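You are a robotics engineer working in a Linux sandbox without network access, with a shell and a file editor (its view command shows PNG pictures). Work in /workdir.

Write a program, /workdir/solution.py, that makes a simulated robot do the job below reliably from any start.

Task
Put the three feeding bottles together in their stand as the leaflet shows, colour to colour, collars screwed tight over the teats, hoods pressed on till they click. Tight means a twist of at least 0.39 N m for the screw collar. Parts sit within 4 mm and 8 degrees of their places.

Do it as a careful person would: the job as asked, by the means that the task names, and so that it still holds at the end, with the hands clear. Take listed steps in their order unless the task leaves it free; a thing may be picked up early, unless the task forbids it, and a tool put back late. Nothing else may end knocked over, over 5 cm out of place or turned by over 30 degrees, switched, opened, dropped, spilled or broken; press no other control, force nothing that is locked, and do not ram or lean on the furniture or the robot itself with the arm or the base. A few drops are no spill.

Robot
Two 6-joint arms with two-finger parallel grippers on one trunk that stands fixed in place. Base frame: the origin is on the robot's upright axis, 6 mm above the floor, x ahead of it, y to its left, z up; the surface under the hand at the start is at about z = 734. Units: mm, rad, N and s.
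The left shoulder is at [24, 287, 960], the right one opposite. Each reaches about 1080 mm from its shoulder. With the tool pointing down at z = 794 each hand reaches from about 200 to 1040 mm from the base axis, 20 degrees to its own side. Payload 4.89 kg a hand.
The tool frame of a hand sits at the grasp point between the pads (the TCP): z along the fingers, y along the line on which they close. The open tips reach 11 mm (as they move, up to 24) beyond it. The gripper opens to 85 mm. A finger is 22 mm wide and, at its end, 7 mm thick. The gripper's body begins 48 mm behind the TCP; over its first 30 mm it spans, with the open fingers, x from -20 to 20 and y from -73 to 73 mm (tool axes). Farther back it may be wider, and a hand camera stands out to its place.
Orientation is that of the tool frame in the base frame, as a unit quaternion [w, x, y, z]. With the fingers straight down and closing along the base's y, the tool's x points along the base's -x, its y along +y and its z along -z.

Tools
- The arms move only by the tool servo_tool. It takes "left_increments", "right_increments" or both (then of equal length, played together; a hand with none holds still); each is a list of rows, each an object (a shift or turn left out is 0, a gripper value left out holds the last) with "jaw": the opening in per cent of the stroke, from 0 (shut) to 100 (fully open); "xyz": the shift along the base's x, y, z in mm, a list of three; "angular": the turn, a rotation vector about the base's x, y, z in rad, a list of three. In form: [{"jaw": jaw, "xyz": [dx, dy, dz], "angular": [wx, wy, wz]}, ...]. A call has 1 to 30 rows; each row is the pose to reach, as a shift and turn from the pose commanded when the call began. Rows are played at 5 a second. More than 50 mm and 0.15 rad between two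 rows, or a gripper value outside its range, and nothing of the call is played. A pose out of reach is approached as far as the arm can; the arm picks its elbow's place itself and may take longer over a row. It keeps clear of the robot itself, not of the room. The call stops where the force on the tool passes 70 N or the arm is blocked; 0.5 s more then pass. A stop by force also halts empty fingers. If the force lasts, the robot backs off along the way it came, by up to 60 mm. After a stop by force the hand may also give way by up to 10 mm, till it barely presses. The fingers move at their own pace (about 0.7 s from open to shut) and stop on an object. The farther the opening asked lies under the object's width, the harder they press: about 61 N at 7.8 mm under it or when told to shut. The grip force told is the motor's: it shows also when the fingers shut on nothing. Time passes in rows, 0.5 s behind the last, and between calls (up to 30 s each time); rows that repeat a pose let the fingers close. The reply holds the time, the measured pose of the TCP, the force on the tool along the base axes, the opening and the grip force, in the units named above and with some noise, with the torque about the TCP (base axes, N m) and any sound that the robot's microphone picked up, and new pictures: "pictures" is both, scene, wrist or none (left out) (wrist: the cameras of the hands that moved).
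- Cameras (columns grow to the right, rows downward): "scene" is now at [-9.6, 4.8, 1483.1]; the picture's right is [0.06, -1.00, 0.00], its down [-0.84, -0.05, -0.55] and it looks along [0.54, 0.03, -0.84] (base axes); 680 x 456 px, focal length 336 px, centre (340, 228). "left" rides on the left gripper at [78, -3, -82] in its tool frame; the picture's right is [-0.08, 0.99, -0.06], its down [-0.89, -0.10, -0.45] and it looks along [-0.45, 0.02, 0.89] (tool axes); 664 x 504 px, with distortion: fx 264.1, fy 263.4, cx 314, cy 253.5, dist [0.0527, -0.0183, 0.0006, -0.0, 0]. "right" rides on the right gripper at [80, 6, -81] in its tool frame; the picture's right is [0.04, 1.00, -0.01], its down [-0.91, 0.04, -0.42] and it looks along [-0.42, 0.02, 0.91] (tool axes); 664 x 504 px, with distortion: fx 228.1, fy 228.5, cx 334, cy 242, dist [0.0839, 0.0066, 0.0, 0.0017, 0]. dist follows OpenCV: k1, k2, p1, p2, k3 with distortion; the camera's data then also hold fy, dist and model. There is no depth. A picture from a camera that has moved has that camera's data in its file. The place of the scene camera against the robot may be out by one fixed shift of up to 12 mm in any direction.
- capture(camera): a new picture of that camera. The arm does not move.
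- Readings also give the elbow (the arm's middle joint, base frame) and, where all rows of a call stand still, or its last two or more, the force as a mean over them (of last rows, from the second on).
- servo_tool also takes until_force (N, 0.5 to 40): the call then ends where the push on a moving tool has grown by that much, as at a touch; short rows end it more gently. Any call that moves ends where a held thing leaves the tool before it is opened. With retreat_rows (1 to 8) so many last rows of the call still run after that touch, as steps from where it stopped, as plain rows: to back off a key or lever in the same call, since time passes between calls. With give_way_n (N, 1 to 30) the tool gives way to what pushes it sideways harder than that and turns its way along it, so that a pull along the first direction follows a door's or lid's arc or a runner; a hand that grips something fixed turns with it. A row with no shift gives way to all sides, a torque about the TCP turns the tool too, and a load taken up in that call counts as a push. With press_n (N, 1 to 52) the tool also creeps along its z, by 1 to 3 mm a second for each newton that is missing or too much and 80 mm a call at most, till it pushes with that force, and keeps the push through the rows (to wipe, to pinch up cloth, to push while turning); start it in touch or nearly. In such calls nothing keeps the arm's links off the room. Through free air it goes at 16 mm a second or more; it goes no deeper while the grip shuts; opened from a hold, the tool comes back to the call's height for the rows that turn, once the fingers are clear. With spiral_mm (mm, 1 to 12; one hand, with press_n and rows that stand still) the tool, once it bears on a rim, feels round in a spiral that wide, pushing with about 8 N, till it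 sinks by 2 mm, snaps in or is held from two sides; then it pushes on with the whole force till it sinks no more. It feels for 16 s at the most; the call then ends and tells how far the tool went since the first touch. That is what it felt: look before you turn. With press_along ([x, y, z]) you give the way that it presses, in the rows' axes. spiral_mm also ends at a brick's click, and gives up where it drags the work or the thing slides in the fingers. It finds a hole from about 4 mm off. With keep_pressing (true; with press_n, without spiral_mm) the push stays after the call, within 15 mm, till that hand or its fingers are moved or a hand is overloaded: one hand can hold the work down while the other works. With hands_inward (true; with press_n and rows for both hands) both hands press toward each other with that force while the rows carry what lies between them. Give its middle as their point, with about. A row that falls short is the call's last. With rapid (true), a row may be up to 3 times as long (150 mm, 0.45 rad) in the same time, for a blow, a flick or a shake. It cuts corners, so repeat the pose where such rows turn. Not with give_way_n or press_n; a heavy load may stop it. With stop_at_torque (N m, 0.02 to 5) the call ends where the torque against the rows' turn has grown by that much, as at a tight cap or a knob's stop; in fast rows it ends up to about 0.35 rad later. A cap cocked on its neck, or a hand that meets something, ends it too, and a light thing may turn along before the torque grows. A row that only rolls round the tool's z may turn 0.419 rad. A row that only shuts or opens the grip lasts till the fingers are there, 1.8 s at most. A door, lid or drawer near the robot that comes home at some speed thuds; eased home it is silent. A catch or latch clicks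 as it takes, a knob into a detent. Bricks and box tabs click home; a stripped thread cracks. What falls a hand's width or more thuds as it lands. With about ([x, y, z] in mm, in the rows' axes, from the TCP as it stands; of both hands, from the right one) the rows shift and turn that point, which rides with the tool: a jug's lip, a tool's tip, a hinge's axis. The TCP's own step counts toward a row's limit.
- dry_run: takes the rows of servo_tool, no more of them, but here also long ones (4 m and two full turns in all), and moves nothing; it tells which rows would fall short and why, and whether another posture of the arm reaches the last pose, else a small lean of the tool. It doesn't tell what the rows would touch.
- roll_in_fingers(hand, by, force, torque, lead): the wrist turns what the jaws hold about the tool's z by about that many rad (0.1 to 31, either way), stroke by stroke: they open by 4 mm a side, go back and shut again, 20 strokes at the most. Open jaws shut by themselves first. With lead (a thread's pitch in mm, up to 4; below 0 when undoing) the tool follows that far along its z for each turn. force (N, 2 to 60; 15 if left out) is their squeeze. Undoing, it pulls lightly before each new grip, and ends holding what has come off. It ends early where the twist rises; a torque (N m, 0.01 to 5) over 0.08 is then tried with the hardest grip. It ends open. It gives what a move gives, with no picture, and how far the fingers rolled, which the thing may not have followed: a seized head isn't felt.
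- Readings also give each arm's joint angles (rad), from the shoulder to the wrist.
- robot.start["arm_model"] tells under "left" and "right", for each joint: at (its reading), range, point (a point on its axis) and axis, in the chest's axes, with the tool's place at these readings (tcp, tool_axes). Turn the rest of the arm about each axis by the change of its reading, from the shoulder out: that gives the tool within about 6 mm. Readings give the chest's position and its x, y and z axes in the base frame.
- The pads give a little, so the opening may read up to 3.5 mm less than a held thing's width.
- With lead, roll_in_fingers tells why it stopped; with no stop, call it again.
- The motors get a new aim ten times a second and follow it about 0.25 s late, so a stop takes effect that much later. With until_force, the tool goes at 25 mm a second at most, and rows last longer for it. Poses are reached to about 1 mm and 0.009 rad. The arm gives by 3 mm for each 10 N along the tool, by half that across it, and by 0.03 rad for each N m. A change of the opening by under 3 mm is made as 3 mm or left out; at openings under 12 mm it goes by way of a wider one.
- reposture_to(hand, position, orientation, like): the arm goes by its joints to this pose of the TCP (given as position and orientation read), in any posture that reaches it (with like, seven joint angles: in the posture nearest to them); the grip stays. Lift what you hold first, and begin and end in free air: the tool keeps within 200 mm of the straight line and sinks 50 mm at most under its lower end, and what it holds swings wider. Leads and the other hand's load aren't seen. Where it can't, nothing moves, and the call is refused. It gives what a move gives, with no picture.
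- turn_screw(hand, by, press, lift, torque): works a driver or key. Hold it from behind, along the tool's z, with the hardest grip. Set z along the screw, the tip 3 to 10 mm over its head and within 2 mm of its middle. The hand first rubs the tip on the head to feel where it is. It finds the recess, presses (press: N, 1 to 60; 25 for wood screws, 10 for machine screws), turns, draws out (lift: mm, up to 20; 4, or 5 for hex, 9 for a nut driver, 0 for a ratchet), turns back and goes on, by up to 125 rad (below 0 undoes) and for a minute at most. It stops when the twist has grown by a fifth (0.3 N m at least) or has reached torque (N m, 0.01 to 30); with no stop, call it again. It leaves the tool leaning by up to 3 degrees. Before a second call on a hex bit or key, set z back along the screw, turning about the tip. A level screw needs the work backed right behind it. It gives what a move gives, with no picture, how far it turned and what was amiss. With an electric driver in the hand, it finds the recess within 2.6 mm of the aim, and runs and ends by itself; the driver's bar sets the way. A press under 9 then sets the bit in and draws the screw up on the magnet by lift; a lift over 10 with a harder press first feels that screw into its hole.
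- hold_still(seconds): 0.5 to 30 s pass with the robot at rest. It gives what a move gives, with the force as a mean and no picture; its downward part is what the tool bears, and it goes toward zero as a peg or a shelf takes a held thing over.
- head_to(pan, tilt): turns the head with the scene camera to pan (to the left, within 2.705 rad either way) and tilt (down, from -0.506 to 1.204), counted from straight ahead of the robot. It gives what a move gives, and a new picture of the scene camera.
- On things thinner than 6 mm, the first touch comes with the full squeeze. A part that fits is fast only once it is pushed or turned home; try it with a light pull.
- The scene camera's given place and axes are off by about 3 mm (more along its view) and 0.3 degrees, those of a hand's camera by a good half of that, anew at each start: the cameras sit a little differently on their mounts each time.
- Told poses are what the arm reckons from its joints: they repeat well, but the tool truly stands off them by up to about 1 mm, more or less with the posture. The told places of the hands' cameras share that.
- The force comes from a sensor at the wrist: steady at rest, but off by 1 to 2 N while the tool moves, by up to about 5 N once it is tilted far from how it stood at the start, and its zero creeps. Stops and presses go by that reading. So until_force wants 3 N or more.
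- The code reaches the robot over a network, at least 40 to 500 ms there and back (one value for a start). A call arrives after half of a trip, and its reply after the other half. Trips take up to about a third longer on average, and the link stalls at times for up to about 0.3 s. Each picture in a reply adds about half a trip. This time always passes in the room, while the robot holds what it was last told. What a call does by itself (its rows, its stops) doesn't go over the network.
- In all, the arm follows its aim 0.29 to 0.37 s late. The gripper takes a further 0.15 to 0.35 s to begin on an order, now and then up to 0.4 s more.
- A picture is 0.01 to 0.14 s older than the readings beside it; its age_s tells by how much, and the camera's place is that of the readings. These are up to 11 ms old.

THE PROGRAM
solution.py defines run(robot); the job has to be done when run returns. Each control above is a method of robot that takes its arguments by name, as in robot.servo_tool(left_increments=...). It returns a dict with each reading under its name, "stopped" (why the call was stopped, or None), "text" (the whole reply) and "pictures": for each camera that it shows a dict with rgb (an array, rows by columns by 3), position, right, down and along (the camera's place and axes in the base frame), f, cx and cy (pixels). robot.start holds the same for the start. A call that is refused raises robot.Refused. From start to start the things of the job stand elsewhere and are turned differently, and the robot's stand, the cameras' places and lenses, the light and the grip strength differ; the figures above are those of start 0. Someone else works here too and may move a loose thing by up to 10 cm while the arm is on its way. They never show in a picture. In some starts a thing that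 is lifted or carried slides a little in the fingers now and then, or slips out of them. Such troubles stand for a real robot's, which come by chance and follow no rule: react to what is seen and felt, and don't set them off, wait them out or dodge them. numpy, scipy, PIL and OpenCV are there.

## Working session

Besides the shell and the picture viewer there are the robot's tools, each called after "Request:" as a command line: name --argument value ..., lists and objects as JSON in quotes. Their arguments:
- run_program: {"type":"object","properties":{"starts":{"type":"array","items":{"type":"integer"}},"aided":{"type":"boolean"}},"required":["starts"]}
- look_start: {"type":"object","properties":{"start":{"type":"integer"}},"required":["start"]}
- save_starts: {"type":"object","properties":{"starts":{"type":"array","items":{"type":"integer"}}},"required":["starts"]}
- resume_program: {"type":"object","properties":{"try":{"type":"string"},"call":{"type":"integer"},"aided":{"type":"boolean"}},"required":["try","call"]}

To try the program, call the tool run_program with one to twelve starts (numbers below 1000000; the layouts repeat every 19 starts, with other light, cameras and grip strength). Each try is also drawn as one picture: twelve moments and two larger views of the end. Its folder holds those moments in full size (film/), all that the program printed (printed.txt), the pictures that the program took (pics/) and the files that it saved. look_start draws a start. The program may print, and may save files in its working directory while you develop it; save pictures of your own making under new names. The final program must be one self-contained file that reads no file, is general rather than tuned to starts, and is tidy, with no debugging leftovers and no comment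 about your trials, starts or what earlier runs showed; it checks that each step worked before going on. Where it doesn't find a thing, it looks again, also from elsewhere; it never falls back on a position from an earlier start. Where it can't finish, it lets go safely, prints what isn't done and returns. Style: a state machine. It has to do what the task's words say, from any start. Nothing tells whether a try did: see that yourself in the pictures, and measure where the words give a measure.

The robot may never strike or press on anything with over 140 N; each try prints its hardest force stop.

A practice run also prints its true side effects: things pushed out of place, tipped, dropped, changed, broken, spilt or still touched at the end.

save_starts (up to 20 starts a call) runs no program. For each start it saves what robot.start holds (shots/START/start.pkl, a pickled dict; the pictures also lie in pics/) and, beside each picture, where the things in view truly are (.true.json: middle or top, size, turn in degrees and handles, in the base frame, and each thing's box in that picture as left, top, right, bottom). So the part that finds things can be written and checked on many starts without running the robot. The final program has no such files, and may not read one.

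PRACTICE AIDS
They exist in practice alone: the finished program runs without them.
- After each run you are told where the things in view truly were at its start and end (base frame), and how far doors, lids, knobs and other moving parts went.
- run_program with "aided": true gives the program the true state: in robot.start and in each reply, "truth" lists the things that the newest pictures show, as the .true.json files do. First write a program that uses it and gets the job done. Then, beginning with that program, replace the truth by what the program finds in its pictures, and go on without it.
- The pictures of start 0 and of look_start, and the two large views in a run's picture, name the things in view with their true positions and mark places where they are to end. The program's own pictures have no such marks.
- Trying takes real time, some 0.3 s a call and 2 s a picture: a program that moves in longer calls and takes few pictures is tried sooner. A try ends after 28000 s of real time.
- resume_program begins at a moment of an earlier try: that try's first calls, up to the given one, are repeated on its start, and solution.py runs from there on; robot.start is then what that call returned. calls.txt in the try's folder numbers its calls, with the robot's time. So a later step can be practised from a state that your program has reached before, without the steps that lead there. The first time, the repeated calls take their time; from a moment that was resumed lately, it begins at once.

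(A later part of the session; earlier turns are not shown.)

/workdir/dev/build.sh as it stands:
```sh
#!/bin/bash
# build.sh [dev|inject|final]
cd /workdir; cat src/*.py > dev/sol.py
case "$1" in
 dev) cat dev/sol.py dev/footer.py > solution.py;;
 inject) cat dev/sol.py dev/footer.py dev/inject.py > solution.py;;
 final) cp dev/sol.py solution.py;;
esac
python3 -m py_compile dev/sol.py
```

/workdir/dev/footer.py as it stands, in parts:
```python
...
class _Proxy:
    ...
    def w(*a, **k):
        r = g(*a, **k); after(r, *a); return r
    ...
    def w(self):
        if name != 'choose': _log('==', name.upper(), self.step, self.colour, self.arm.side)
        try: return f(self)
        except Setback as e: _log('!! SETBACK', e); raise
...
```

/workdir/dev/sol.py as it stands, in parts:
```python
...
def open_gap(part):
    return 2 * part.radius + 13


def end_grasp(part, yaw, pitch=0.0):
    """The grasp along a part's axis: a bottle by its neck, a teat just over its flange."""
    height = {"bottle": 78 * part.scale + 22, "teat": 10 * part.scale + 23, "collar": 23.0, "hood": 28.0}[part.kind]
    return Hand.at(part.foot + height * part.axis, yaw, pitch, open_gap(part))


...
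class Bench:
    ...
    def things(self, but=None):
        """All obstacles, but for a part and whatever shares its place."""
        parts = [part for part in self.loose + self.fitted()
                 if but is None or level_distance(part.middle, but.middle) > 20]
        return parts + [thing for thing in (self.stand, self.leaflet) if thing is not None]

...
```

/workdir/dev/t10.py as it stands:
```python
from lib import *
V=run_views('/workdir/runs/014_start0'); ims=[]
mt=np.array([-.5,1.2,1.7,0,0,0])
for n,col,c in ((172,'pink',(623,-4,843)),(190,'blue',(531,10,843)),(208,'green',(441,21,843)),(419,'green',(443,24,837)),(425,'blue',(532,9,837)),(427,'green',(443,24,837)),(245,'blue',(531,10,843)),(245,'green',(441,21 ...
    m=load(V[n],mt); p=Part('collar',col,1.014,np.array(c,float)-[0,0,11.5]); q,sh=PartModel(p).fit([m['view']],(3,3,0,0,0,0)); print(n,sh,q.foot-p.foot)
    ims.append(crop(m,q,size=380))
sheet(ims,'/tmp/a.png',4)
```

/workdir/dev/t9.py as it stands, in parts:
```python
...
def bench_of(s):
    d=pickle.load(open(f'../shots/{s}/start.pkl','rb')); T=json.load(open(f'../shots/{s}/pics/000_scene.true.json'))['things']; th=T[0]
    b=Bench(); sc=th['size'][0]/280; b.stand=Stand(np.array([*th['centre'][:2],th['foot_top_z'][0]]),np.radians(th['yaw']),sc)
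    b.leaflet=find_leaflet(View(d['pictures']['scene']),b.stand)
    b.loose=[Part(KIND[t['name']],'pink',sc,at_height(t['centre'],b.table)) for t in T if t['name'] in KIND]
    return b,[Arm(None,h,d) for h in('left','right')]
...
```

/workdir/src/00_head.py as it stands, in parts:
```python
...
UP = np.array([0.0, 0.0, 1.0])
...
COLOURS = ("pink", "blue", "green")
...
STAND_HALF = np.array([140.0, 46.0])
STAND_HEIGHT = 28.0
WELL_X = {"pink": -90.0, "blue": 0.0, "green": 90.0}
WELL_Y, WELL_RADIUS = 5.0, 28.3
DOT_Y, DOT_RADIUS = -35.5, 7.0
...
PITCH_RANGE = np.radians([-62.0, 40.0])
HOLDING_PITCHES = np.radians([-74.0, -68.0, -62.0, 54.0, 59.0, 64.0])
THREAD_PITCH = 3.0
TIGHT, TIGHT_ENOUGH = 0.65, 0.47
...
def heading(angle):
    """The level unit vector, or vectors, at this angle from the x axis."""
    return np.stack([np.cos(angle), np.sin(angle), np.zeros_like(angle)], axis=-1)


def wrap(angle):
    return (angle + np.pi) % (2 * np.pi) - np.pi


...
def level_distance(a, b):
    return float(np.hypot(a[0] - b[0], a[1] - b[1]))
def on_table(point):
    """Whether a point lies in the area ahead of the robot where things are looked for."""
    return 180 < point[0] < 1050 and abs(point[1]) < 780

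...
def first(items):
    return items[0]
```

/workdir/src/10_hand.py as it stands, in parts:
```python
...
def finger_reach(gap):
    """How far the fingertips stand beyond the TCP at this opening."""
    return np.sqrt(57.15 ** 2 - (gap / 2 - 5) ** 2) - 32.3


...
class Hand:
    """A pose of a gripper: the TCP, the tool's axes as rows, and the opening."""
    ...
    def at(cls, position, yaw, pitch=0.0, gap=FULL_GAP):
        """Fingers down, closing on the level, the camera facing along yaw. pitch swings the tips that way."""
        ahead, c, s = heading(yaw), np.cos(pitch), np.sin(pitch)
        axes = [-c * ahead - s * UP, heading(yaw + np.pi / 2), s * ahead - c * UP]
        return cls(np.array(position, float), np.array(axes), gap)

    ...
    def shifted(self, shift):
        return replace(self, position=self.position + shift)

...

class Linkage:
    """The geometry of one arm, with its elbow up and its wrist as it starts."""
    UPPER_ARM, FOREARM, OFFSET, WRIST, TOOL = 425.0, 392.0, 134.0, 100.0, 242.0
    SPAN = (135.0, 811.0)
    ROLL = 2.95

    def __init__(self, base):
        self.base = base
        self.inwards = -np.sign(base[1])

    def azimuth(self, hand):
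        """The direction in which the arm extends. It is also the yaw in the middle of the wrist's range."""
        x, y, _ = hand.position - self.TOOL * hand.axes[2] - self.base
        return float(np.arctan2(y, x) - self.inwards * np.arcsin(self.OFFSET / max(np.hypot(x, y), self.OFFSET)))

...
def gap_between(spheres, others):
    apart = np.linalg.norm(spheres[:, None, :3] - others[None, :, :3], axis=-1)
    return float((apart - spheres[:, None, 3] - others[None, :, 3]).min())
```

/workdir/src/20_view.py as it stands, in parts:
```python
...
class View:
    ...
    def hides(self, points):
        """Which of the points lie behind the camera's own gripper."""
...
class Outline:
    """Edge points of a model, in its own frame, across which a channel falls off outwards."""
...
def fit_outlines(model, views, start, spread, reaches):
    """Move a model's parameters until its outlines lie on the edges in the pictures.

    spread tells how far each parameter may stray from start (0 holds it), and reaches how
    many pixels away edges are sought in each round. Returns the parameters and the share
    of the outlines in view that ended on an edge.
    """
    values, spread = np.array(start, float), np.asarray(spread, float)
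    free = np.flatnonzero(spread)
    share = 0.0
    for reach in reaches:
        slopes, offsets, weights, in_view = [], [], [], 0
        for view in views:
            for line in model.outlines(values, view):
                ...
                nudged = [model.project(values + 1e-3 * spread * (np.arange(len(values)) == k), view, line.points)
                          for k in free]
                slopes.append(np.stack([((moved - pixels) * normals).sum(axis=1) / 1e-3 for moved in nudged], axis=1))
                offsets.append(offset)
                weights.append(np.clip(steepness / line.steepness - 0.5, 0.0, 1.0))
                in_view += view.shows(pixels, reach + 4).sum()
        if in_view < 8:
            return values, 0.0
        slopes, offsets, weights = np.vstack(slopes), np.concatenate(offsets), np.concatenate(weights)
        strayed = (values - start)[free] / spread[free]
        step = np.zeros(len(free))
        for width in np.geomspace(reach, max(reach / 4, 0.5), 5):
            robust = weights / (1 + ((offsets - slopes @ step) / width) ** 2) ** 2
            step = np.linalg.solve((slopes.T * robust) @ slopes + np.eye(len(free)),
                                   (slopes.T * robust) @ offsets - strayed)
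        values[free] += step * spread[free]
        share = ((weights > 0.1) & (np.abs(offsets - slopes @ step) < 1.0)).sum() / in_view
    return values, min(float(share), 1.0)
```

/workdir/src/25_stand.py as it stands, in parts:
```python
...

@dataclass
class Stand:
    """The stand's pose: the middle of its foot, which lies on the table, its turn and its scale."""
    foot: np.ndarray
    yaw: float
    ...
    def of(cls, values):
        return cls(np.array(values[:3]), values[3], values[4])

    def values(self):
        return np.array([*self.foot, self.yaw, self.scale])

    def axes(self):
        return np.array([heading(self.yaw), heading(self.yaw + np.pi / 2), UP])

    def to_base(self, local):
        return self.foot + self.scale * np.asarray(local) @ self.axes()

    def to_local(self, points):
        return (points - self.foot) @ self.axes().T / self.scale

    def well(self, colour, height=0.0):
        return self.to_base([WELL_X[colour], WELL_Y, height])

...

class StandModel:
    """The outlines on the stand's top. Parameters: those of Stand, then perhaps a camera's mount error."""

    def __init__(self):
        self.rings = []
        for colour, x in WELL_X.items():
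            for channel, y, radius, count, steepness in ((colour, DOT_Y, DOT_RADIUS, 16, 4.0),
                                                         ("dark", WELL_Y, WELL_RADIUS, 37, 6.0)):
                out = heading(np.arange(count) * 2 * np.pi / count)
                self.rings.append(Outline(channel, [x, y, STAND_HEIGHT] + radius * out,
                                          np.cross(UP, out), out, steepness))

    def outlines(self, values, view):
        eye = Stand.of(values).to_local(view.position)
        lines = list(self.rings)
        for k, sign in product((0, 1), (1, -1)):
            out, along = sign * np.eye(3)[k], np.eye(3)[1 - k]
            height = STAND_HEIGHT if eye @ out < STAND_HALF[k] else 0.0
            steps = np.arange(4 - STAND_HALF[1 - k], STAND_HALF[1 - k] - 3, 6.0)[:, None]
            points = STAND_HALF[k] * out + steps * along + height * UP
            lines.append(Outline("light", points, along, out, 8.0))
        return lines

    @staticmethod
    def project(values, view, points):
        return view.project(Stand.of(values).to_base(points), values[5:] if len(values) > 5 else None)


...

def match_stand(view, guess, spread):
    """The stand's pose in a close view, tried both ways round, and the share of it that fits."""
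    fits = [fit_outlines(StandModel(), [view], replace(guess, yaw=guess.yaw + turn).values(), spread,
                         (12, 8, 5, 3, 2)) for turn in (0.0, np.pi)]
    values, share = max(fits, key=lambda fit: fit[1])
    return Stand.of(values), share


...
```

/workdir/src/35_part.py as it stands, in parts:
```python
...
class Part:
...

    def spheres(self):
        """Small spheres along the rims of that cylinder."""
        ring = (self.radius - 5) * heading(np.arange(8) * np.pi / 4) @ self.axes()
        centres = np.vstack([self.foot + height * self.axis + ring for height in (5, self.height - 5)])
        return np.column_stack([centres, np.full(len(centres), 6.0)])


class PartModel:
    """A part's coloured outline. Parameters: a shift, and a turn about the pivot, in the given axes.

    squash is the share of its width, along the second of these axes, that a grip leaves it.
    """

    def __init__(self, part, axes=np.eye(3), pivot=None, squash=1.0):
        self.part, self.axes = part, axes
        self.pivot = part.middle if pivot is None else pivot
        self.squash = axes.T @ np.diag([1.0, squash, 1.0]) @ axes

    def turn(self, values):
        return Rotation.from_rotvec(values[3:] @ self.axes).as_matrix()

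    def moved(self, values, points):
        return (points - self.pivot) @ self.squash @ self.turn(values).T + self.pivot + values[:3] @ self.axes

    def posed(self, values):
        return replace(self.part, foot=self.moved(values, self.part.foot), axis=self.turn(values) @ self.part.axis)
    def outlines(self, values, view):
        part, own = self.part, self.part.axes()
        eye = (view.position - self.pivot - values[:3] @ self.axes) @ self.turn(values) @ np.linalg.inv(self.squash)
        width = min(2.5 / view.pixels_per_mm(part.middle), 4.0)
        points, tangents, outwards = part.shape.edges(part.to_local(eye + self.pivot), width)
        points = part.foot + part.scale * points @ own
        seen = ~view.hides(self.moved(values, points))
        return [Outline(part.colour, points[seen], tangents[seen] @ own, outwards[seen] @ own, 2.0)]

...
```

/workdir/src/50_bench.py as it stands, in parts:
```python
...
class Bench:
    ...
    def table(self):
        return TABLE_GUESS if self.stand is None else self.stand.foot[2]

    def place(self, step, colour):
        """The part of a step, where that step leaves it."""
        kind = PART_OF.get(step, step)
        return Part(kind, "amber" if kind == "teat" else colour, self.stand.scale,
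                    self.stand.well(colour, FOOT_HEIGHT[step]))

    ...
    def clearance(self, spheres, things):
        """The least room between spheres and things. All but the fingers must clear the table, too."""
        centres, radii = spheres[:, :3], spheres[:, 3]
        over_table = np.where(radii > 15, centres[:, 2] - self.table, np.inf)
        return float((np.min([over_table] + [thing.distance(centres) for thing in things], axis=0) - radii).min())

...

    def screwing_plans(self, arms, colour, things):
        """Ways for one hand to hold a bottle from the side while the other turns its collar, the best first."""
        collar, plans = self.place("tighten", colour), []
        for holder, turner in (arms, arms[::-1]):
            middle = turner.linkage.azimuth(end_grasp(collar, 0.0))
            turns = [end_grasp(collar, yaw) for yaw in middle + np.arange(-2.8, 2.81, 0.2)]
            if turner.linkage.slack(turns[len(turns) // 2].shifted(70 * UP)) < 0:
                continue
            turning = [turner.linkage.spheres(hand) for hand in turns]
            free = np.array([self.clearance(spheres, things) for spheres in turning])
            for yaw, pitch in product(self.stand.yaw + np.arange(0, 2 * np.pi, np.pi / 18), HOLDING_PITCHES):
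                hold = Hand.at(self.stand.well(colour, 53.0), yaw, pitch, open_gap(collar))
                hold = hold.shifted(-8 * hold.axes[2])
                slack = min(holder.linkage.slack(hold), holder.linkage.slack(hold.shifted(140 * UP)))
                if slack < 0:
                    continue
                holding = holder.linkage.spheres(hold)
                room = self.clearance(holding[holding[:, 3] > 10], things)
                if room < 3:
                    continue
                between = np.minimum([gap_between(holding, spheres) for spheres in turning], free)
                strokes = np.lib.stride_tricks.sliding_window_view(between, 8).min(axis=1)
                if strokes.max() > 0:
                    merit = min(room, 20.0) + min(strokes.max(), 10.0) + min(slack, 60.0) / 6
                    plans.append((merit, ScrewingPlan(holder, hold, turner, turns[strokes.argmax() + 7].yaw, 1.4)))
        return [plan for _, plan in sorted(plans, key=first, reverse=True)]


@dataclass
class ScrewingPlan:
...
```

```bash
cd /workdir && cut -c1-200 runs/009_start0/printed.txt; tail -30 runs/008_start0/solution.py; cut -c1-160 runs/005_start0/printed.txt | tail -60;  cut -c1-160 runs/007_start0/printed.txt | tail -30
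```

```text
-0.08 -0.52 846.6 1.3 1.6 -1.36 None None False (188.0, 208.0, [825.0, 850.0])
-0.08 -0.438 845.9 2.0 1.55 -1.32 None None False (185.0, 208.0, [824.0, 850.0])
-0.08 -0.363 846.1 1.5 1.66 -1.47 None None False (181.0, 207.0, [824.0, 850.0])
-0.08 -0.278 847.0 2.1 1.63 -1.4 None None False (176.0, 206.0, [825.0, 850.0])
-0.08 -0.206 847.2 3.4 1.74 -1.47 None None False (173.0, 207.0, [825.0, 850.0])
-0.08 -0.129 847.1 4.8 1.84 -1.6 None None False (169.0, 206.0, [825.0, 851.0])
-0.08 -0.049 848.2 3.9 1.84 -1.6 None None False (166.0, 205.0, [826.0, 852.0])
-0.08 0.038 845.7 0.7 1.48 -1.23 None None False (165.0, 205.0, [825.0, 849.0])
-0.08 0.126 845.6 -0.5 1.27 -1.03 None None False (165.0, 205.0, [825.0, 849.0])
{'stopped': None, 'text': 'every row is in reach', 'every row is in reach': '', 'truth': [{'name': 'bottle stand', 'centre': [536.0, 14.0, 748.0], 'size': [284.0, 93.0, 28.0], 'yaw': 172.0, 'tilt': 0,
{'stopped': None, 'text': 'left hand would fall short: row 3 (row 3: joint 3 at its end (1 is at the shoulder); short by 499.0 mm and 0.0 rad; no clear posture reaches the last pose from here)', 'left
{'stopped': None, 'text': 'every row is in reach', 'every row is in reach': '', 'truth': [{'name': 'bottle stand', 'centre': [536.0, 14.0, 748.0], 'size': [284.0, 93.0, 28.0], 'yaw': 172.0, 'tilt': 0,
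{'stopped': None, 'text': 'taken', 'taken': ''}
        r=s.got(s.r.capture(camera='scene'))
        for t in s.truth:
            if np.hypot(t['centre'][0]-xy[0],t['centre'][1]-xy[1])<rad or 'stand' in t['name']: print('    ',t['name'],t['centre'],t['yaw'],t['tilt'],t['foot_top_z'])
def run(robot):
    x=X(robot); L='left'; R='right'
    W=np.array([533.6,7.3]); Z=734
    x.jaw(R,65); x.rel(R,[0,0,30]); x.sync(R)
    x.move(R,[*W,Z+200],Rot.from_euler('z',2.0)*x.cmd[R][1],astep=0.14)
    x.move(R,[*W,Z+200],Rot.from_euler('z',1.0)*x.cmd[R][1],astep=0.14); x.say(R,'up')
    Rh=ori(np.radians(-98),np.radians(70)); ax=Rh.apply([0,0,1]); P=np.array([*W,Z+52])-8*ax
    x.move(L,P-80*ax+[0,0,100],Rh)
    x.move(L,P-80*ax,Rh,jaw=75,hold=1)
    x.move(L,P,Rh,step=20,hold=1); x.say(L,'at')
    x.jaw(L,0); x.say(L,'grip')
    x.move(R,[*W,Z+112],step=20,hold=1); x.say(R,'down')
    x.jaw(R,0); x.say(R,'grip')
    def rel():
        x.got(robot.capture(camera='right'))
        d={t['name']:t for t in x.truth if np.hypot(t['centre'][0]-W[0],t['centre'][1]-W[1])<20}
        try: return (d['screw collar']['yaw']-d['feeding bottle']['yaw'])%360, (d['latex teat']['yaw']-d['feeding bottle']['yaw'])%360,d['screw collar']['foot_top_z']
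        except KeyError: return None
    def turn(a,look=True,**k):
        x.move(R,x.cmd[R][0]+[0,0,a*3/6.28],Rot.from_euler('z',a)*x.cmd[R][1],astep=0.02,hold=0,**k)
        r=x.last
        print(a,r['right_joint angles'][6],r['right_position'][2],r['right_contact_force'][2],r['right_torque'][2],r['left_torque'][2],bool(r['stopped']),rel() if look else '')
        return r['right_torque'][2]
    turn(0)
    for k in range(50):
        if turn(-0.08)>0.6: break
    print(x.last['text'][-200:])
23 turn t 201.9 p [533.4, 8.1, 841.9] F [-0.9, 2.1, 1.9] T [0.08, -0.24, 1.91] gap 53.6 57.0 j7 2.438 []
23     t 201.9 p [534.3, 12.1, 793.4] F [1.8, 0.2, 3.1] T [0.39, 0.13, -1.68] gap 53.2 58.4 j7 -1.768 []
     bottle stand [535.0, 12.0, 748.0] 172.0 0 [734.0, 762.0]
     feeding bottle [533.0, 7.0, 789.0] 77.0 3 [739.0, 839.0]
     latex teat [533.0, 10.0, 854.0] -76.0 3 [830.0, 879.0]
     screw collar [534.0, 9.0, 837.0] -134.0 3 [824.0, 851.0]
25 turn t 204.7 p [532.6, 7.1, 841.7] F [-2.1, -1.5, 2.8] T [0.28, -0.22, 1.52] gap 53.6 57.2 j7 2.601 []
25     t 204.7 p [533.7, 13.2, 793.2] F [2.2, 3.6, 4.2] T [0.1, 0.23, -1.29] gap 54.1 60.6 j7 -1.749 []
     bottle stand [535.0, 11.0, 748.0] 172.0 0 [734.0, 762.0]
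     feeding bottle [532.0, 6.0, 789.0] 69.0 3 [739.0, 839.0]
     latex teat [533.0, 9.0, 854.0] -84.0 3 [829.0, 880.0]
     screw collar [533.0, 8.0, 837.0] -143.0 3 [824.0, 851.0]
27 turn t 207.3 p [532.9, 7.5, 841.7] F [-2.7, 0.4, 3.7] T [-0.05, -0.02, 1.06] gap 53.6 56.7 j7 2.772 []
27     t 207.3 p [533.9, 13.6, 793.1] F [0.9, 1.7, 5.0] T [0.37, 0.08, -0.79] gap 53.6 60.9 j7 -1.716 []
     bottle stand [535.0, 11.0, 748.0] 172.0 0 [734.0, 762.0]
     feeding bottle [533.0, 6.0, 789.0] 60.0 3 [739.0, 839.0]
     latex teat [534.0, 9.0, 854.0] -94.0 3 [829.0, 879.0]
     screw collar [534.0, 9.0, 837.0] -152.0 3 [824.0, 851.0]
29 turn t 209.9 p [532.5, 7.7, 841.5] F [-1.8, 3.0, 2.9] T [0.03, -0.41, 1.71] gap 53.6 57.4 j7 2.901 []
29     t 209.9 p [533.5, 12.2, 793.1] F [2.7, -0.5, 5.9] T [0.49, 0.23, -1.43] gap 52.9 58.4 j7 -1.749 []
     bottle stand [535.0, 11.0, 748.0] 172.0 0 [734.0, 762.0]
     feeding bottle [532.0, 7.0, 789.0] 54.0 3 [739.0, 838.0]
     latex teat [534.0, 9.0, 854.0] -100.0 3 [829.0, 879.0]
     screw collar [534.0, 9.0, 837.0] -160.0 3 [824.0, 851.0]
31 turn t 212.6 p [534.7, 6.6, 843.1] F [-1.1, 4.3, 4.6] T [-0.53, -0.48, 2.18] gap 54.1 58.2 j7 3.002 []
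31     t 212.6 p [536.7, 10.3, 794.5] F [0.5, -1.7, -3.1] T [0.88, 0.58, -1.94] gap 53.2 59.9 j7 -1.773 []
     bottle stand [535.0, 11.0, 748.0] 172.0 0 [734.0, 762.0]
     feeding bottle [535.0, 5.0, 790.0] 50.0 2 [740.0, 840.0]
     latex teat [535.0, 8.0, 856.0] -104.0 2 [831.0, 880.0]
     screw collar [536.0, 7.0, 838.0] -164.0 2 [825.0, 851.0]
33 turn t 214.6 p [534.0, 5.8, 842.3] F [-4.3, 8.4, 2.2] T [-0.29, -0.57, 1.92] gap 54.1 58.8 j7 3.009 ['right hand out of reach, approached as far as the arm c
33     t 214.6 p [535.5, 10.0, 793.6] F [2.8, -4.8, -0.5] T [0.95, 0.67, -1.66] gap 53.2 60.2 j7 -1.752 ['right hand out of reach, approached as far as the arm 
     bottle stand [535.0, 11.0, 748.0] 172.0 0 [734.0, 762.0]
     feeding bottle [534.0, 5.0, 789.0] 50.0 2 [740.0, 839.0]
     latex teat [535.0, 7.0, 855.0] -104.0 2 [830.0, 879.0]
     screw collar [535.0, 6.0, 838.0] -164.0 2 [825.0, 851.0]
35 turn t 216.6 p [534.0, 4.9, 841.7] F [-7.8, 12.4, 2.6] T [-0.16, -0.37, 1.87] gap 54.1 59.0 j7 3.009 ['right hand out of reach, approached as far as the arm 
35     t 216.6 p [535.0, 9.4, 793.0] F [7.2, -8.3, 0.2] T [0.96, 0.5, -1.6] gap 53.2 59.7 j7 -1.742 ['right hand out of reach, approached as far as the arm can:
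     bottle stand [535.0, 11.0, 748.0] 172.0 0 [734.0, 762.0]
     feeding bottle [534.0, 4.0, 789.0] 50.0 2 [740.0, 838.0]
     latex teat [535.0, 6.0, 854.0] -104.0 2 [830.0, 879.0]
     screw collar [535.0, 5.0, 837.0] -164.0 2 [824.0, 850.0]
37 turn t 218.8 p [534.1, 3.2, 841.7] F [-9.7, 14.3, 1.0] T [-0.02, -0.1, 1.7] gap 54.4 60.6 j7 3.018 ['right hand out of reach, approached as far as the arm ca
37     t 218.8 p [534.9, 8.2, 793.0] F [10.4, -12.3, 2.4] T [0.97, 0.57, -1.42] gap 53.2 59.6 j7 -1.731 ['right hand out of reach, approached as far as the arm 
     bottle stand [535.0, 10.0, 748.0] 172.0 0 [734.0, 762.0]
     feeding bottle [534.0, 4.0, 789.0] 51.0 2 [739.0, 839.0]
     latex teat [536.0, 5.0, 854.0] -104.0 2 [830.0, 879.0]
     screw collar [536.0, 4.0, 837.0] -164.0 2 [824.0, 850.0]
39 turn t 220.9 p [535.0, 2.5, 841.5] F [-12.4, 17.5, 2.8] T [0.01, -0.36, 1.75] gap 54.4 60.1 j7 3.018 ['right hand out of reach, approached as far as the arm 
39     t 220.9 p [535.7, 8.1, 793.2] F [12.5, -13.5, 0.0] T [1.01, 0.88, -1.43] gap 53.2 60.0 j7 -1.724 ['right hand out of reach, approached as far as the arm 
     bottle stand [535.0, 10.0, 748.0] 172.0 0 [734.0, 762.0]
     feeding bottle [535.0, 3.0, 789.0] 50.0 2 [739.0, 839.0]
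     latex teat [537.0, 4.0, 854.0] -104.0 2 [830.0, 879.0]
     screw collar [537.0, 3.0, 837.0] -164.0 2 [824.0, 850.0]
41 turn t 222.9 p [535.4, 1.0, 841.7] F [-14.5, 20.6, 2.4] T [0.14, -0.25, 1.71] gap 54.4 59.9 j7 3.018 ['right hand out of reach, approached as far as the arm 
41     t 222.9 p [535.8, 7.4, 793.0] F [15.0, -16.7, 1.0] T [1.09, 0.88, -1.35] gap 53.2 60.5 j7 -1.717 ['right hand out of reach, approached as far as the arm 
     bottle stand [535.0, 10.0, 748.0] 172.0 0 [734.0, 762.0]
     feeding bottle [535.0, 2.0, 789.0] 51.0 2 [739.0, 839.0]
     latex teat [537.0, 2.0, 854.0] -104.0 2 [830.0, 879.0]
     screw collar [537.0, 2.0, 837.0] -164.0 2 [824.0, 850.0]
0.02 1.422 -0.9 1.07 False 
0.02 1.401 -1.12 1.31 False 
0.02 1.374 -0.83 1.02 False 
0.02 1.354 -0.83 0.99 False 
0.2 1.182 -1.73 1.93 False 157.0
-0.015 1.182 -1.15 1.35 False 
-0.015 1.187 -0.88 1.05 False 
-0.015 1.19 -0.73 0.96 False 
-0.015 1.199 -0.43 0.62 False 
-0.015 1.206 -0.42 0.59 False 
-0.015 1.211 0.04 0.17 False 
-0.015 1.222 0.26 -0.11 False 
-0.015 1.229 0.46 -0.28 False 
0 1.23 0.68 -0.51 False 157.0
0.015 1.223 0.22 -0.01 False 
0.015 1.216 0.26 -0.11 False 
0.015 1.211 -0.26 0.47 False 
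0.015 1.201 -0.6 0.76 False 
0.015 1.196 -0.6 0.77 False 
0.015 1.185 -0.95 1.08 False 
0.015 1.175 -0.93 1.02 False 
0.015 1.166 -1.01 1.15 False 
0.015 1.157 -1.36 1.49 False 
0.015 1.143 -1.67 1.77 False 
0.015 1.136 -1.62 1.75 False 
0.015 1.121 -1.73 1.83 False 
0.015 1.108 -1.76 1.89 False 
0.015 1.093 -1.73 1.88 False 
0.1 0.988 -1.5 1.64 False 167.0
0.1 0.883 -1.39 1.51 False 173.0
```

```bash
cd /workdir
python3 - <<'EOF'
import re
def sub(f,a,b,cnt=1):
    s=open(f).read(); assert s.count(a)>=1,(f,a); open(f,'w').write(s.replace(a,b,cnt))
def between(f,a,b,new):
    s=open(f).read(); i=s.index(a); j=s.index(b,i); open(f,'w').write(s[:i]+new+s[j:])
open('/workdir/dev/ed.py','w').write('''def sub(f,a,b,cnt=1):
    f='/workdir/'+f; s=open(f).read(); assert s.count(a)>=1,(f,a); open(f,'w').write(s.replace(a,b,cnt))
def between(f,a,b,new):
    f='/workdir/'+f; s=open(f).read(); i=s.index(a); j=s.index(b,i) if b else len(s); open(f,'w').write(s[:i]+new+s[j:])
''')
between('src/10_hand.py','''    def spheres(self):
        """Spheres, as rows''','''

class Linkage''','''    def spheres(self):
        """Spheres, as rows of centre and radius, that wrap the fingers, the body and the boxes on it."""
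        half, tip = self.gap / 2, finger_reach(self.gap)
        finger = [(x * side, half + y, tip - back, radius) for side in (1, -1)
                  for x, y, back, radius in ((6, 3, 5, 5.5), (5, 6, 20, 8), (9, 8, 45, 11), (5, 23, 50, 10))]
        one_half = np.array(finger + [(0, half + 10, tip - 33, 13), (0, half / 2 + 37, tip / 2 - 64, 14),
                                      (0, 57, -80, 14), (0, 22, -72, 22), (-43, 6, -93, 17), (-43, 6, -109, 17)])
        middle = [(0, 0, -66, 21), (0, 0, -112, 40), (0, 0, -148, 42), (0, 0, -190, 42), (84, 0, -98, 20)]
        local = np.vstack([one_half, one_half * [1, -1, 1, 1], middle])
        return np.column_stack([self.to_base(local[:, :3]), local[:, 3]])
''')
sub('src/00_head.py','''a[1] - b[1]))
def on_table''','''a[1] - b[1]))


def on_table''')
between('src/20_view.py','''        slopes, offsets, weights = np.vstack(slopes)''','''        share = ((weights''','''        offsets, weights = np.concatenate(offsets), np.concatenate(weights)
        slopes = np.column_stack([np.vstack(slopes), np.full(len(offsets), model.HALO)])
        strayed = np.append((values - start)[free] / spread[free], 0.0)
        step = np.zeros(len(strayed))
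        for width in np.geomspace(reach, max(reach / 4, 0.5), 5):
            robust = weights / (1 + ((offsets - slopes @ step) / width) ** 2) ** 2
            step = np.linalg.solve((slopes.T * robust) @ slopes + np.eye(len(step)),
                                   (slopes.T * robust) @ offsets - strayed)
        values[free] += step[:-1] * spread[free]
''')
sub('src/20_view.py','''    many pixels away edges are sought in each round. Returns the parameters and the share
    of the outlines in view that ended on an edge.''','''    many pixels away edges are sought in each round. Blur may swell or shrink the outlines
    by about the model's HALO, in pixels. Returns the parameters and the share of the
    outlines in view that ended on an edge.''')
between('src/25_stand.py','''class StandModel''','''    @staticmethod
    def project''','''class StandModel:
    """The stand's edges, dots and empty wells. Parameters: those of Stand, then perhaps a camera's mount error."""
    HALO = 0.0

    def __init__(self, filled=()):
        self.rings = [self.ring(colour, x, DOT_Y, DOT_RADIUS, 16, 4.0) for colour, x in WELL_X.items()]
        self.rings += [self.ring("dark", x, WELL_Y, WELL_RADIUS, 37, 6.0)
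                       for colour, x in WELL_X.items() if colour not in filled]

    @staticmethod
    def ring(channel, x, y, radius, count, steepness):
        out = heading(np.arange(count) * 2 * np.pi / count)
        return Outline(channel, [x, y, STAND_HEIGHT] + radius * out, np.cross(UP, out), out, steepness)

    def outlines(self, values, view):
        stand, lines = Stand.of(values), list(self.rings)
        for k, sign in product((0, 1), (1, -1)):
            out, along = sign * np.eye(3)[k], np.eye(3)[1 - k]
            height = STAND_HEIGHT if stand.to_local(view.position) @ out < STAND_HALF[k] else 0.0
            steps = np.arange(4 - STAND_HALF[1 - k], STAND_HALF[1 - k] - 3, 6.0)[:, None]
            points = STAND_HALF[k] * out + steps * along + height * UP
            lines.append(Outline("light", points[~view.hides(stand.to_base(points))], along, out, 8.0))
        return lines

''')
sub('src/25_stand.py','''def match_stand(view, guess, spread):''','''def match_stand(view, guess, spread, filled=()):''')
sub('src/25_stand.py','''fits = [fit_outlines(StandModel(), [view], replace''','''fits = [fit_outlines(StandModel(filled), [view], replace''')
sub('src/35_part.py','''    squash is the share of its width, along the second of these axes, that a grip leaves it.
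    """

    def __init__(self, part, axes=np.eye(3), pivot=None, squash=1.0):
        self.part, self.axes = part, axes
''','''    squash is the share of its width, along the second of these axes, that a grip leaves it.
    Edges within core of its axis are left out, as where a teat fills a collar.
    """
    HALO = 0.7

    def __init__(self, part, axes=np.eye(3), pivot=None, squash=1.0, core=0.0):
        self.part, self.axes, self.core = part, axes, core
''')
sub('src/35_part.py','''        points = part.foot + part.scale * points @ own
        seen = ~view.hides(self.moved(values, points))
''','''        seen = np.hypot(points[:, 0], points[:, 1]) >= self.core
        points = part.foot + part.scale * points @ own
        seen &= ~view.hides(self.moved(values, points))
''')
between('src/50_bench.py','''    def screwing_plans''','''

@dataclass
class ScrewingPlan''','''    def screwing_plans(self, arms, colour, things):
        """Ways for one hand to hold a bottle from the side while the other turns its collar, the best first."""
        collar, plans = self.place("tighten", colour), []
        for holder, turner in (arms, arms[::-1]):
            middle = turner.linkage.azimuth(end_grasp(collar, 0.0))
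            turns = [end_grasp(collar, yaw) for yaw in middle + np.arange(-2.8, 2.81, 0.2)]
            if turner.linkage.slack(turns[len(turns) // 2].shifted(70 * UP)) < 0:
                continue
            turning = [turner.linkage.spheres(hand) for hand in turns]
            free = np.array([self.clearance(spheres, things) for spheres in turning])
            for yaw, pitch in product(self.stand.yaw + np.arange(0, 2 * np.pi, np.pi / 18), HOLDING_PITCHES):
                hold = Hand.at(self.stand.well(colour, 53.0), yaw, pitch, open_gap(collar))
                hold = hold.shifted(-8 * hold.axes[2])
                slack = min(holder.linkage.slack(hold), holder.linkage.slack(hold.shifted(140 * UP)))
                if slack < 0:
                    continue
                holding = holder.linkage.spheres(hold)
                room = self.clearance(holding[holding[:, 3] > 9], things)
                if room < 3:
                    continue
                between = np.minimum([gap_between(holding, spheres) for spheres in turning], free)
                for steps in (8, 6, 4):
                    least = np.lib.stride_tricks.sliding_window_view(between, steps + 1).min(axis=1)
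                    if least.max() > 3:
                        merit = min(room, 20.0) + 2 * min(least.max(), 12.0) + min(slack, 60.0) / 6 + 2 * steps
                        plan = ScrewingPlan(holder, hold, turner, turns[least.argmax() + steps].yaw, 0.2 * steps)
                        plans.append((merit, plan))
        return [plan for _, plan in sorted(plans, key=first, reverse=True)]
''')
EOF
dev/build.sh dev; cat dev/t9.py
```

```text
from lib import *
def bench_of(s):
    d=pickle.load(open(f'../shots/{s}/start.pkl','rb')); T=json.load(open(f'../shots/{s}/pics/000_scene.true.json'))['things']; th=T[0]
    b=Bench(); sc=th['size'][0]/280; b.stand=Stand(np.array([*th['centre'][:2],th['foot_top_z'][0]]),np.radians(th['yaw']),sc)
    b.leaflet=find_leaflet(View(d['pictures']['scene']),b.stand)
    b.loose=[Part(KIND[t['name']],'pink',sc,at_height(t['centre'],b.table)) for t in T if t['name'] in KIND]
    return b,[Arm(None,h,d) for h in('left','right')]
if __name__=='__main__':
  for s in range(19):
    b,arms=bench_of(s); t=time.time()
    b.loose0=[p.foot[:2] for p in b.loose]; g=[max(b.best_grasp(a,p)[0] for a in arms) for p in b.loose]
    b.loose=[p for p in b.loose if p.kind=='hood']; b.progress=dict.fromkeys(COLOURS,3); o=[]
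    for c in COLOURS:
        th=b.things(but=b.place('collar',c)); P=b.screwing_plans(arms,c,th)
        if not P: o.append('NONE'); continue
        p=P[0]; sp=p.holder.linkage.spheres(p.hold)
        o.append(f"{len(P)}:{p.holder.side[0]} rel{np.degrees(wrap(p.hold.yaw-p.holder.linkage.azimuth(p.hold))):.0f} p{np.degrees(p.hold.pitch):.0f} room{b.clearance(sp[sp[:,3]>10],th):.0f} sl{p.holder.linkage.slack(p.hold):.0f} btw{min(gap_between(sp,p.turner.linkage.spheres(end_grasp(b.place('tighten',c),p.yaw-k))) for k in(0,.7,1.4)):.0f}")
    print(s,b.leaflet.foot[:2],'grasp',np.round(min(g)),b.loose0[np.argmin(g)],' | '.join(o),round(time.time()-t,1))
```

```bash
cd /workdir/dev && sed -i 's/for k in(0,.7,1.4)):.0f}"/for k in(0,p.stroke\/2,p.stroke)):.0f} st{p.stroke:.1f}"/; s/sp\[:,3\]>10/sp[:,3]>9/; s/b.leaflet.foot\[:2\],//' t9.py && python3 t9.py; python3 t10.py; cat t5.py
```

```text
0 grasp 28.0 [ 552. -280.] 94:l rel60 p-74 room14 sl86 btw17 st0.8 | 21:r rel72 p59 room9 sl95 btw4 st1.6 | 273:l rel23 p59 room16 sl191 btw9 st1.2 2.0
1 grasp 22.0 [609.   7.] 294:r rel-64 p-74 room16 sl69 btw18 st0.8 | 22:l rel8 p-74 room12 sl128 btw11 st1.6 | 250:l rel60 p-74 room16 sl85 btw17 st1.6 2.3
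2 grasp 22.0 [855.  15.] 104:l rel99 p-74 room14 sl5 btw14 st1.6 | NONE | 1:l rel66 p59 room13 sl6 btw3 st0.8 1.1
3 grasp 30.0 [ 338. -296.] 289:l rel18 p59 room18 sl266 btw10 st1.2 | 18:l rel65 p-74 room13 sl63 btw5 st1.6 | 107:r rel-70 p-74 room17 sl43 btw18 st1.2 2.0
4 grasp 29.0 [ 643. -424.] 90:l rel71 p-74 room15 sl39 btw15 st1.6 | 2:l rel19 p54 room7 sl234 btw5 st0.8 | 134:r rel-55 p-74 room15 sl110 btw15 st1.2 1.7
5 grasp 30.0 [ 539. -331.] 285:r rel69 p59 room19 sl102 btw11 st1.2 | 22:r rel112 p-68 room13 sl69 btw6 st1.6 | 180:l rel35 p-74 room17 sl83 btw14 st1.6 2.1
6 grasp 29.0 [ 586. -281.] 120:l rel68 p-74 room14 sl51 btw15 st1.6 | 7:l rel35 p59 room8 sl228 btw5 st1.6 | 106:r rel-64 p-74 room14 sl68 btw15 st1.6 2.0
7 grasp 29.0 [332. 256.] 225:l rel65 p-74 room17 sl64 btw13 st1.6 | 37:l rel27 p-68 room13 sl188 btw7 st1.6 | 265:r rel-56 p-74 room17 sl105 btw12 st1.6 2.2
8 grasp 22.0 [433. 176.] 146:l rel58 p-74 room15 sl94 btw15 st1.2 | NONE | 69:r rel-60 p-74 room14 sl85 btw15 st1.6 1.6
9 grasp 28.0 [510.  19.] 269:l rel60 p-74 room16 sl88 btw16 st1.2 | 19:l rel50 p59 room10 sl165 btw3 st1.6 | 181:r rel-58 p-74 room16 sl95 btw15 st1.6 2.0
10 grasp 22.0 [ 589. -116.] 212:l rel69 p-74 room15 sl48 btw16 st1.2 | 8:l rel69 p59 room8 sl104 btw4 st1.6 | 135:r rel-66 p-74 room15 sl61 btw15 st1.6 2.0
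11 grasp 28.0 [527.  86.] 80:r rel128 p-62 room20 sl105 btw3 st1.2 | NONE | 63:l rel51 p-74 room14 sl104 btw13 st1.2 2.1
12 grasp 26.0 [691. 101.] 206:r rel-58 p-74 room15 sl98 btw16 st1.2 | 37:r rel-29 p-74 room11 sl114 btw12 st1.6 | 286:l rel68 p-74 room15 sl49 btw16 st1.6 2.3
13 grasp 22.0 [578. 383.] 271:l rel67 p-74 room16 sl56 btw11 st1.6 | 24:r rel-26 p59 room10 sl264 btw9 st1.2 | 189:r rel-59 p-74 room16 sl90 btw14 st1.6 2.0
14 grasp 28.0 [ 359. -414.] 254:r rel-68 p-74 room15 sl51 btw15 st1.6 | 43:r rel-29 p-74 room11 sl179 btw10 st1.6 | 318:l rel62 p-74 room15 sl77 btw16 st1.6 2.3
15 grasp 30.0 [ 500. -465.] 91:r rel-70 p-74 room13 sl43 btw13 st1.6 | NONE | 101:l rel49 p-74 room14 sl136 btw12 st1.2 2.0
16 grasp 29.0 [535. 472.] 42:r rel-67 p-74 room15 sl56 btw15 st0.8 | 1:l rel82 p-74 room10 sl4 btw7 st0.8 | 96:l rel52 p54 room25 sl108 btw4 st1.2 1.9
17 grasp 22.0 [507. 168.] 243:l rel58 p-74 room17 sl96 btw14 st1.2 | 20:r rel-43 p59 room10 sl150 btw4 st1.6 | 212:r rel-59 p-74 room16 sl90 btw17 st1.6 1.9
18 grasp 27.0 [ 586. -139.] 316:l rel67 p-74 room17 sl53 btw14 st1.6 | 40:l rel30 p-74 room13 sl73 btw13 st1.6 | 235:r rel-63 p-74 room17 sl71 btw18 st1.6 2.2
172 0.97 [-0.36  0.14  0.  ]
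190 0.86 [-0.03 -0.62  0.  ]
208 0.8 [-0.3  -0.45  0.  ]
419 0.67 [-0.52  0.59  0.  ]
425 0.76 [-0.39  0.2   0.  ]
427 0.66 [-0.48  0.52  0.  ]
245 0.6578947368421053 [-0.29 -0.6   0.  ]
245 0.7522123893805309 [-0.29 -0.67  0.  ]
from lib import *
ims=[]; res={}
for m in views((1,4,6,7,11),['open','shut','target','above']):
    v=m['view']; name=m['tag'].split(' ',1)[1]; tag=m['tag'].split()[0]; H=v.hand
    t=min([t for t in m['truth'] if t['name']==name],key=lambda t:np.linalg.norm(t['centre']-H.position))
    tl=H.to_local(np.array(t['centre']))
    if tag in('open','shut'):
        p=true_part(t,m); p=replace(p,foot=at_height(H.position,p.foot[2]))
        val,sh=fit_outlines(PartModel(p,H.axes),[v],np.zeros(6),[3,3,0,0,0,0],(5,3,2)); p=PartModel(p,H.axes).posed(val)
        loc=H.to_local(p.foot),H.axes@p.axis
        res.setdefault((p.kind,tag+'fix'),[]).append([*(H.to_local(p.middle)-tl),0,sh])
    q=replace(p,foot=H.to_base(loc[0]),axis=loc[1]@H.axes); M=PartModel(q,H.axes)
    val,sh=fit_outlines(M,[v],np.zeros(6),[5,1,5,0.0,0.1,0],(12,8,5,3,2,2))
    if tag=='shut': ref=val
    r=M.posed(val); e=H.to_local(r.middle)-tl
    res.setdefault((p.kind,tag),[]).append([*e,np.degrees(val[4]),sh])
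    if tag in('target','above'):
        res.setdefault((p.kind,tag+'diff'),[]).append([*(e-ref[:3]),np.degrees(val[4]-ref[4]),sh])
        if np.abs(res[p.kind,tag+'diff'][-1][:4]).max()>1.8: print(m['start'],m['tag'],np.array(res[p.kind,tag+'diff'][-1])); ims.append(crop(m,r))
for k,r in res.items(): r=np.array(r); print(k,'mean',r.mean(0),'sd',r.std(0)[:4],'minshare',r[:,4].min().round(2))
if ims: sheet(ims[:18],'/tmp/a.png')
```

```bash
cd /workdir && python3 - <<'EOF'
import sys; sys.path.insert(0,'dev')
from ed import *
sub('src/00_head.py','''HOLDING_PITCHES = np.radians([-74.0, -68.0, -62.0, 54.0, 59.0, 64.0])
''','''
# Ways to hold a bottle from the side: the hand's pitch in degrees, and at scale 1 its height over the table.
HOLDS = ((-74, 53), (-68, 53), (-62, 53), (56, 54), (62, 58), (62, 64), (66, 64))
''')
sub('src/50_bench.py','''            for yaw, pitch in product(self.stand.yaw + np.arange(0, 2 * np.pi, np.pi / 18), HOLDING_PITCHES):
                hold = Hand.at(self.stand.well(colour, 53.0), yaw, pitch, open_gap(collar))
                hold = hold.shifted(-8 * hold.axes[2])
''','''            for yaw, (pitch, height) in product(self.stand.yaw + np.arange(0, 2 * np.pi, np.pi / 18), HOLDS):
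                hold = Hand.at(self.stand.well(colour, height), yaw, np.radians(pitch), open_gap(collar))
                hold = hold.shifted(-10 * hold.axes[2])
''')
EOF
dev/build.sh dev; cd dev; python3 t9.py | cut -d']' -f2-
```

```text
 104:l rel60 p-74 room14 sl86 btw17 st0.8 | 23:r rel73 p62 room12 sl80 btw6 st1.6 | 279:l rel108 p-68 room20 sl58 btw6 st1.6 2.4
 324:r rel-72 p-74 room17 sl36 btw17 st1.2 | 34:l rel8 p-74 room13 sl126 btw11 st1.6 | 261:l rel60 p-74 room16 sl86 btw17 st1.6 2.6
 95:l rel99 p-74 room14 sl5 btw14 st1.6 | NONE | 1:l rel66 p62 room11 sl4 btw4 st0.8 1.2
 311:l rel-12 p62 room17 sl240 btw7 st1.6 | 26:l rel65 p-74 room14 sl63 btw7 st1.6 | 111:r rel-70 p-74 room18 sl43 btw19 st1.2 2.3
 90:l rel71 p-74 room15 sl40 btw16 st1.6 | 1:l rel20 p56 room9 sl236 btw4 st0.8 | 132:r rel-55 p-74 room16 sl111 btw16 st1.2 2.0
 336:r rel-68 p-74 room18 sl50 btw12 st1.2 | 32:r rel-68 p62 room13 sl94 btw8 st1.6 | 203:l rel34 p-74 room18 sl82 btw15 st1.6 2.0
 112:l rel68 p-74 room15 sl52 btw15 st1.6 | 6:l rel35 p62 room10 sl220 btw4 st1.6 | 101:r rel-57 p-74 room15 sl99 btw15 st1.6 2.0
 240:l rel65 p-74 room17 sl65 btw14 st1.6 | 47:l rel27 p-68 room14 sl186 btw6 st1.6 | 273:r rel-56 p-74 room18 sl106 btw13 st1.6 2.2
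 139:l rel58 p-74 room16 sl95 btw15 st1.2 | 1:r rel-23 p62 room10 sl274 btw3 st0.8 | 58:r rel-60 p-74 room15 sl86 btw15 st1.6 1.7
 282:l rel60 p-74 room17 sl88 btw18 st1.2 | 20:l rel51 p62 room12 sl154 btw6 st1.6 | 189:r rel-58 p-74 room17 sl95 btw16 st1.6 2.0
 199:l rel68 p-74 room16 sl49 btw16 st1.2 | 7:l rel69 p62 room10 sl90 btw3 st1.6 | 137:r rel-65 p-74 room15 sl62 btw16 st1.6 2.4
 35:l rel-99 p-74 room12 sl7 btw13 st0.8 | NONE | 60:l rel51 p-74 room15 sl103 btw13 st1.2 2.5
 150:r rel-57 p-74 room16 sl98 btw16 st1.2 | 24:r rel-29 p-74 room11 sl113 btw4 st1.6 | 218:l rel60 p-74 room15 sl86 btw12 st1.6 2.2
 275:l rel67 p-74 room17 sl57 btw12 st1.6 | 34:r rel-27 p62 room12 sl259 btw6 st1.6 | 192:r rel-59 p-74 room16 sl91 btw15 st1.6 2.1
 257:r rel-68 p-74 room16 sl52 btw16 st1.6 | 42:r rel-29 p-74 room12 sl178 btw11 st1.6 | 321:l rel62 p-74 room16 sl78 btw16 st1.6 2.6
 80:r rel-70 p-74 room14 sl45 btw13 st1.6 | NONE | 96:l rel63 p-74 room14 sl71 btw11 st1.6 2.6
 43:r rel-67 p-74 room16 sl56 btw16 st0.8 | 1:l rel81 p-74 room11 sl5 btw5 st0.8 | 90:l rel53 p56 room23 sl111 btw3 st1.6 2.3
 263:l rel58 p-74 room17 sl97 btw16 st1.2 | 21:r rel-44 p62 room12 sl154 btw7 st1.6 | 220:r rel-66 p-74 room17 sl61 btw18 st1.6 2.3
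 335:l rel67 p-74 room17 sl54 btw15 st1.6 | 57:l rel30 p-74 room14 sl71 btw14 st1.6 | 250:r rel-63 p-74 room17 sl72 btw18 st1.6 2.5
```

```bash
cd /workdir/dev && cat > t11.py <<'EOF'
from t9 import *
for s in (2,4,8,11,15,16):
    b,arms=bench_of(s); b.loose=[p for p in b.loose if p.kind=='hood']; b.progress=dict.fromkeys(COLOURS,3)
    print('layout',s,b.stand.foot,np.degrees(b.stand.yaw),b.stand.scale,'leaflet',b.leaflet.foot,[p.foot[:2] for p in b.loose])
    c='blue'; collar=b.place('tighten',c)
    for nohood in (0,1):
      if nohood: b.loose=[]
      th=b.things(but=collar); out=[]
      for holder,turner in (arms,arms[::-1]):
        mid=turner.linkage.azimuth(end_grasp(collar,0.)); turns=[end_grasp(collar,y) for y in mid+np.arange(-2.8,2.81,.2)]; T=[turner.linkage.spheres(h) for h in turns]
        for yaw,(pitch,height) in product(b.stand.yaw+np.arange(0,2*np.pi,np.pi/18),HOLDS):
            hold=Hand.at(b.stand.well(c,height),yaw,np.radians(pitch),open_gap(collar)); hold=hold.shifted(-10*hold.axes[2])
            sl=min(holder.linkage.slack(hold),holder.linkage.slack(hold.shifted(140*UP)))
            if sl<0: continue
            H=holder.linkage.spheres(hold); room=b.clearance(H[H[:,3]>9],th)
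            bt=np.array([gap_between(H,t) for t in T]); w=np.lib.stride_tricks.sliding_window_view(bt,7).min(1); k=w.argmax(); k+=bt[k:k+7].argmin()
            d=np.linalg.norm(H[:,None,:3]-T[k][None,:,:3],axis=-1)-H[:,None,3]-T[k][None,:,3]; i,j=np.unravel_index(d.argmin(),d.shape)
            out.append((min(room,w.max()),holder.side,round(np.degrees(wrap(yaw-b.stand.yaw))),pitch,height,round(room),round(w.max()),hold.to_local(H[i,:3]).round(),turns[k].to_local(T[k][j,:3]).round()))
      for o in sorted(out,key=first,reverse=True)[:3]: print('  ',nohood,*o[1:])
EOF
python3 t11.py
```

```text
layout 2 [ 762. -148.  736.] -80.0 0.9428571428571428 leaflet [ 992. -148.  736.] [array([ 703., -419.]), array([ 733., -511.]), array([557., 249.])]
   0 right 90 62 58 9 4 [ -9. -40. -27.] [  6. -35.  13.]
   0 left 90 62 58 9 3 [ -9.  40. -27.] [ 6. 35. 13.]
   0 right 90 56 54 8 3 [ -9.  40. -27.] [-6. 35. 13.]
   1 right 90 62 58 9 4 [ -9. -40. -27.] [  6. -35.  13.]
   1 left 90 62 58 9 3 [ -9.  40. -27.] [ 6. 35. 13.]
   1 right 90 56 54 8 3 [ -9.  40. -27.] [-6. 35. 13.]
layout 4 [ 657. -139.  737.] -109.0 0.9785714285714285 leaflet [ 803. -199.  737.] [array([ 643., -424.]), array([468.,  75.]), array([ 485., -168.])]
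   0 right 90 62 58 7 5 [ -9.  41. -27.] [-6. 36. 13.]
   0 right 90 56 54 9 4 [ -9. -41. -27.] [  6. -36.  13.]
   0 left 90 56 54 9 4 [ -9. -41. -27.] [  6. -36.  13.]
   1 right 90 62 58 10 5 [ -9.  41. -27.] [-6. 36. 13.]
   1 left 90 62 58 10 5 [ -9. -41. -27.] [  6. -36.  13.]
   1 right 90 56 54 9 4 [ -9. -41. -27.] [  6. -36.  13.]
layout 8 [656. -30. 744.] -84.0 0.9714285714285714 leaflet [ 826. -114.  744.] [array([ 410., -290.]), array([491., 218.]), array([ 661., -283.])]
   0 left 90 62 58 10 4 [ -9. -41. -27.] [ -6. -36.  13.]
   0 right 90 62 58 10 4 [ -9.  41. -27.] [ 6. 36. 13.]
   0 left 90 56 54 9 4 [ -9.  41. -27.] [-6. 36. 13.]
   1 left 90 62 58 10 4 [ -9. -41. -27.] [ -6. -36.  13.]
   1 right 90 62 58 10 4 [ -9.  41. -27.] [ 6. 36. 13.]
   1 left 90 56 54 9 4 [ -9.  41. -27.] [-6. 36. 13.]
layout 11 [510.  -2. 743.] 1.0 0.925 leaflet [818.   4. 743.] [array([423., 173.]), array([527.,  86.]), array([554., 363.])]
   0 right -90 -68 53 9 4 [ 84.   0. -98.] [-43.   6. -93.]
   0 right 90 62 58 9 3 [ -9. -40. -27.] [  6. -35.  13.]
   0 left -90 62 58 9 3 [ -9.  40. -27.] [  6. -35.  13.]
   1 right -90 -68 53 9 4 [ 84.   0. -98.] [-43.   6. -93.]
   1 left 90 -68 53 9 3 [ 84.   0. -98.] [-43.  -6. -93.]
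   1 right 90 62 58 9 3 [ -9. -40. -27.] [  6. -35.  13.]
layout 15 [383.   1. 734.] 86.0 0.925 leaflet [709.  61. 734.] [array([367., 304.]), array([521., 286.]), array([519., -41.])]
   0 right 90 -68 53 9 3 [ 84.   0. -98.] [-43.  -6. -93.]
   0 left -90 62 58 9 3 [ -9.  40. -27.] [-6. 35. 13.]
   0 right -90 62 58 9 3 [ -9.  40. -27.] [  6. -35.  13.]
   1 left -90 -74 53 10 13 [  9. -40. -27.] [ -6. -35.  13.]
   1 right -90 -74 53 10 13 [  9.  40. -27.] [-6. 35. 13.]
   1 right -90 -68 53 9 4 [ 84.   0. -98.] [-43.   6. -93.]
layout 16 [441. 117. 738.] -178.0 0.9642857142857143 leaflet [683.  75. 738.] [array([520., 274.]), array([372., 387.]), array([456.,  15.])]
   0 left -90 -74 53 11 15 [  9. -41. -27.] [ -6. -36.  13.]
   0 left -90 -68 53 10 5 [ 84.   0. -98.] [-43.  -6. -93.]
   0 left 90 62 58 10 4 [ -9.  41. -27.] [  6. -36.  13.]
   1 left -90 -74 53 11 15 [  9. -41. -27.] [ -6. -36.  13.]
   1 right 90 -68 53 10 5 [ 84.  -0. -98.] [-43.  -6. -93.]
   1 left -90 -68 53 10 5 [ 84.   0. -98.] [-43.  -6. -93.]
```

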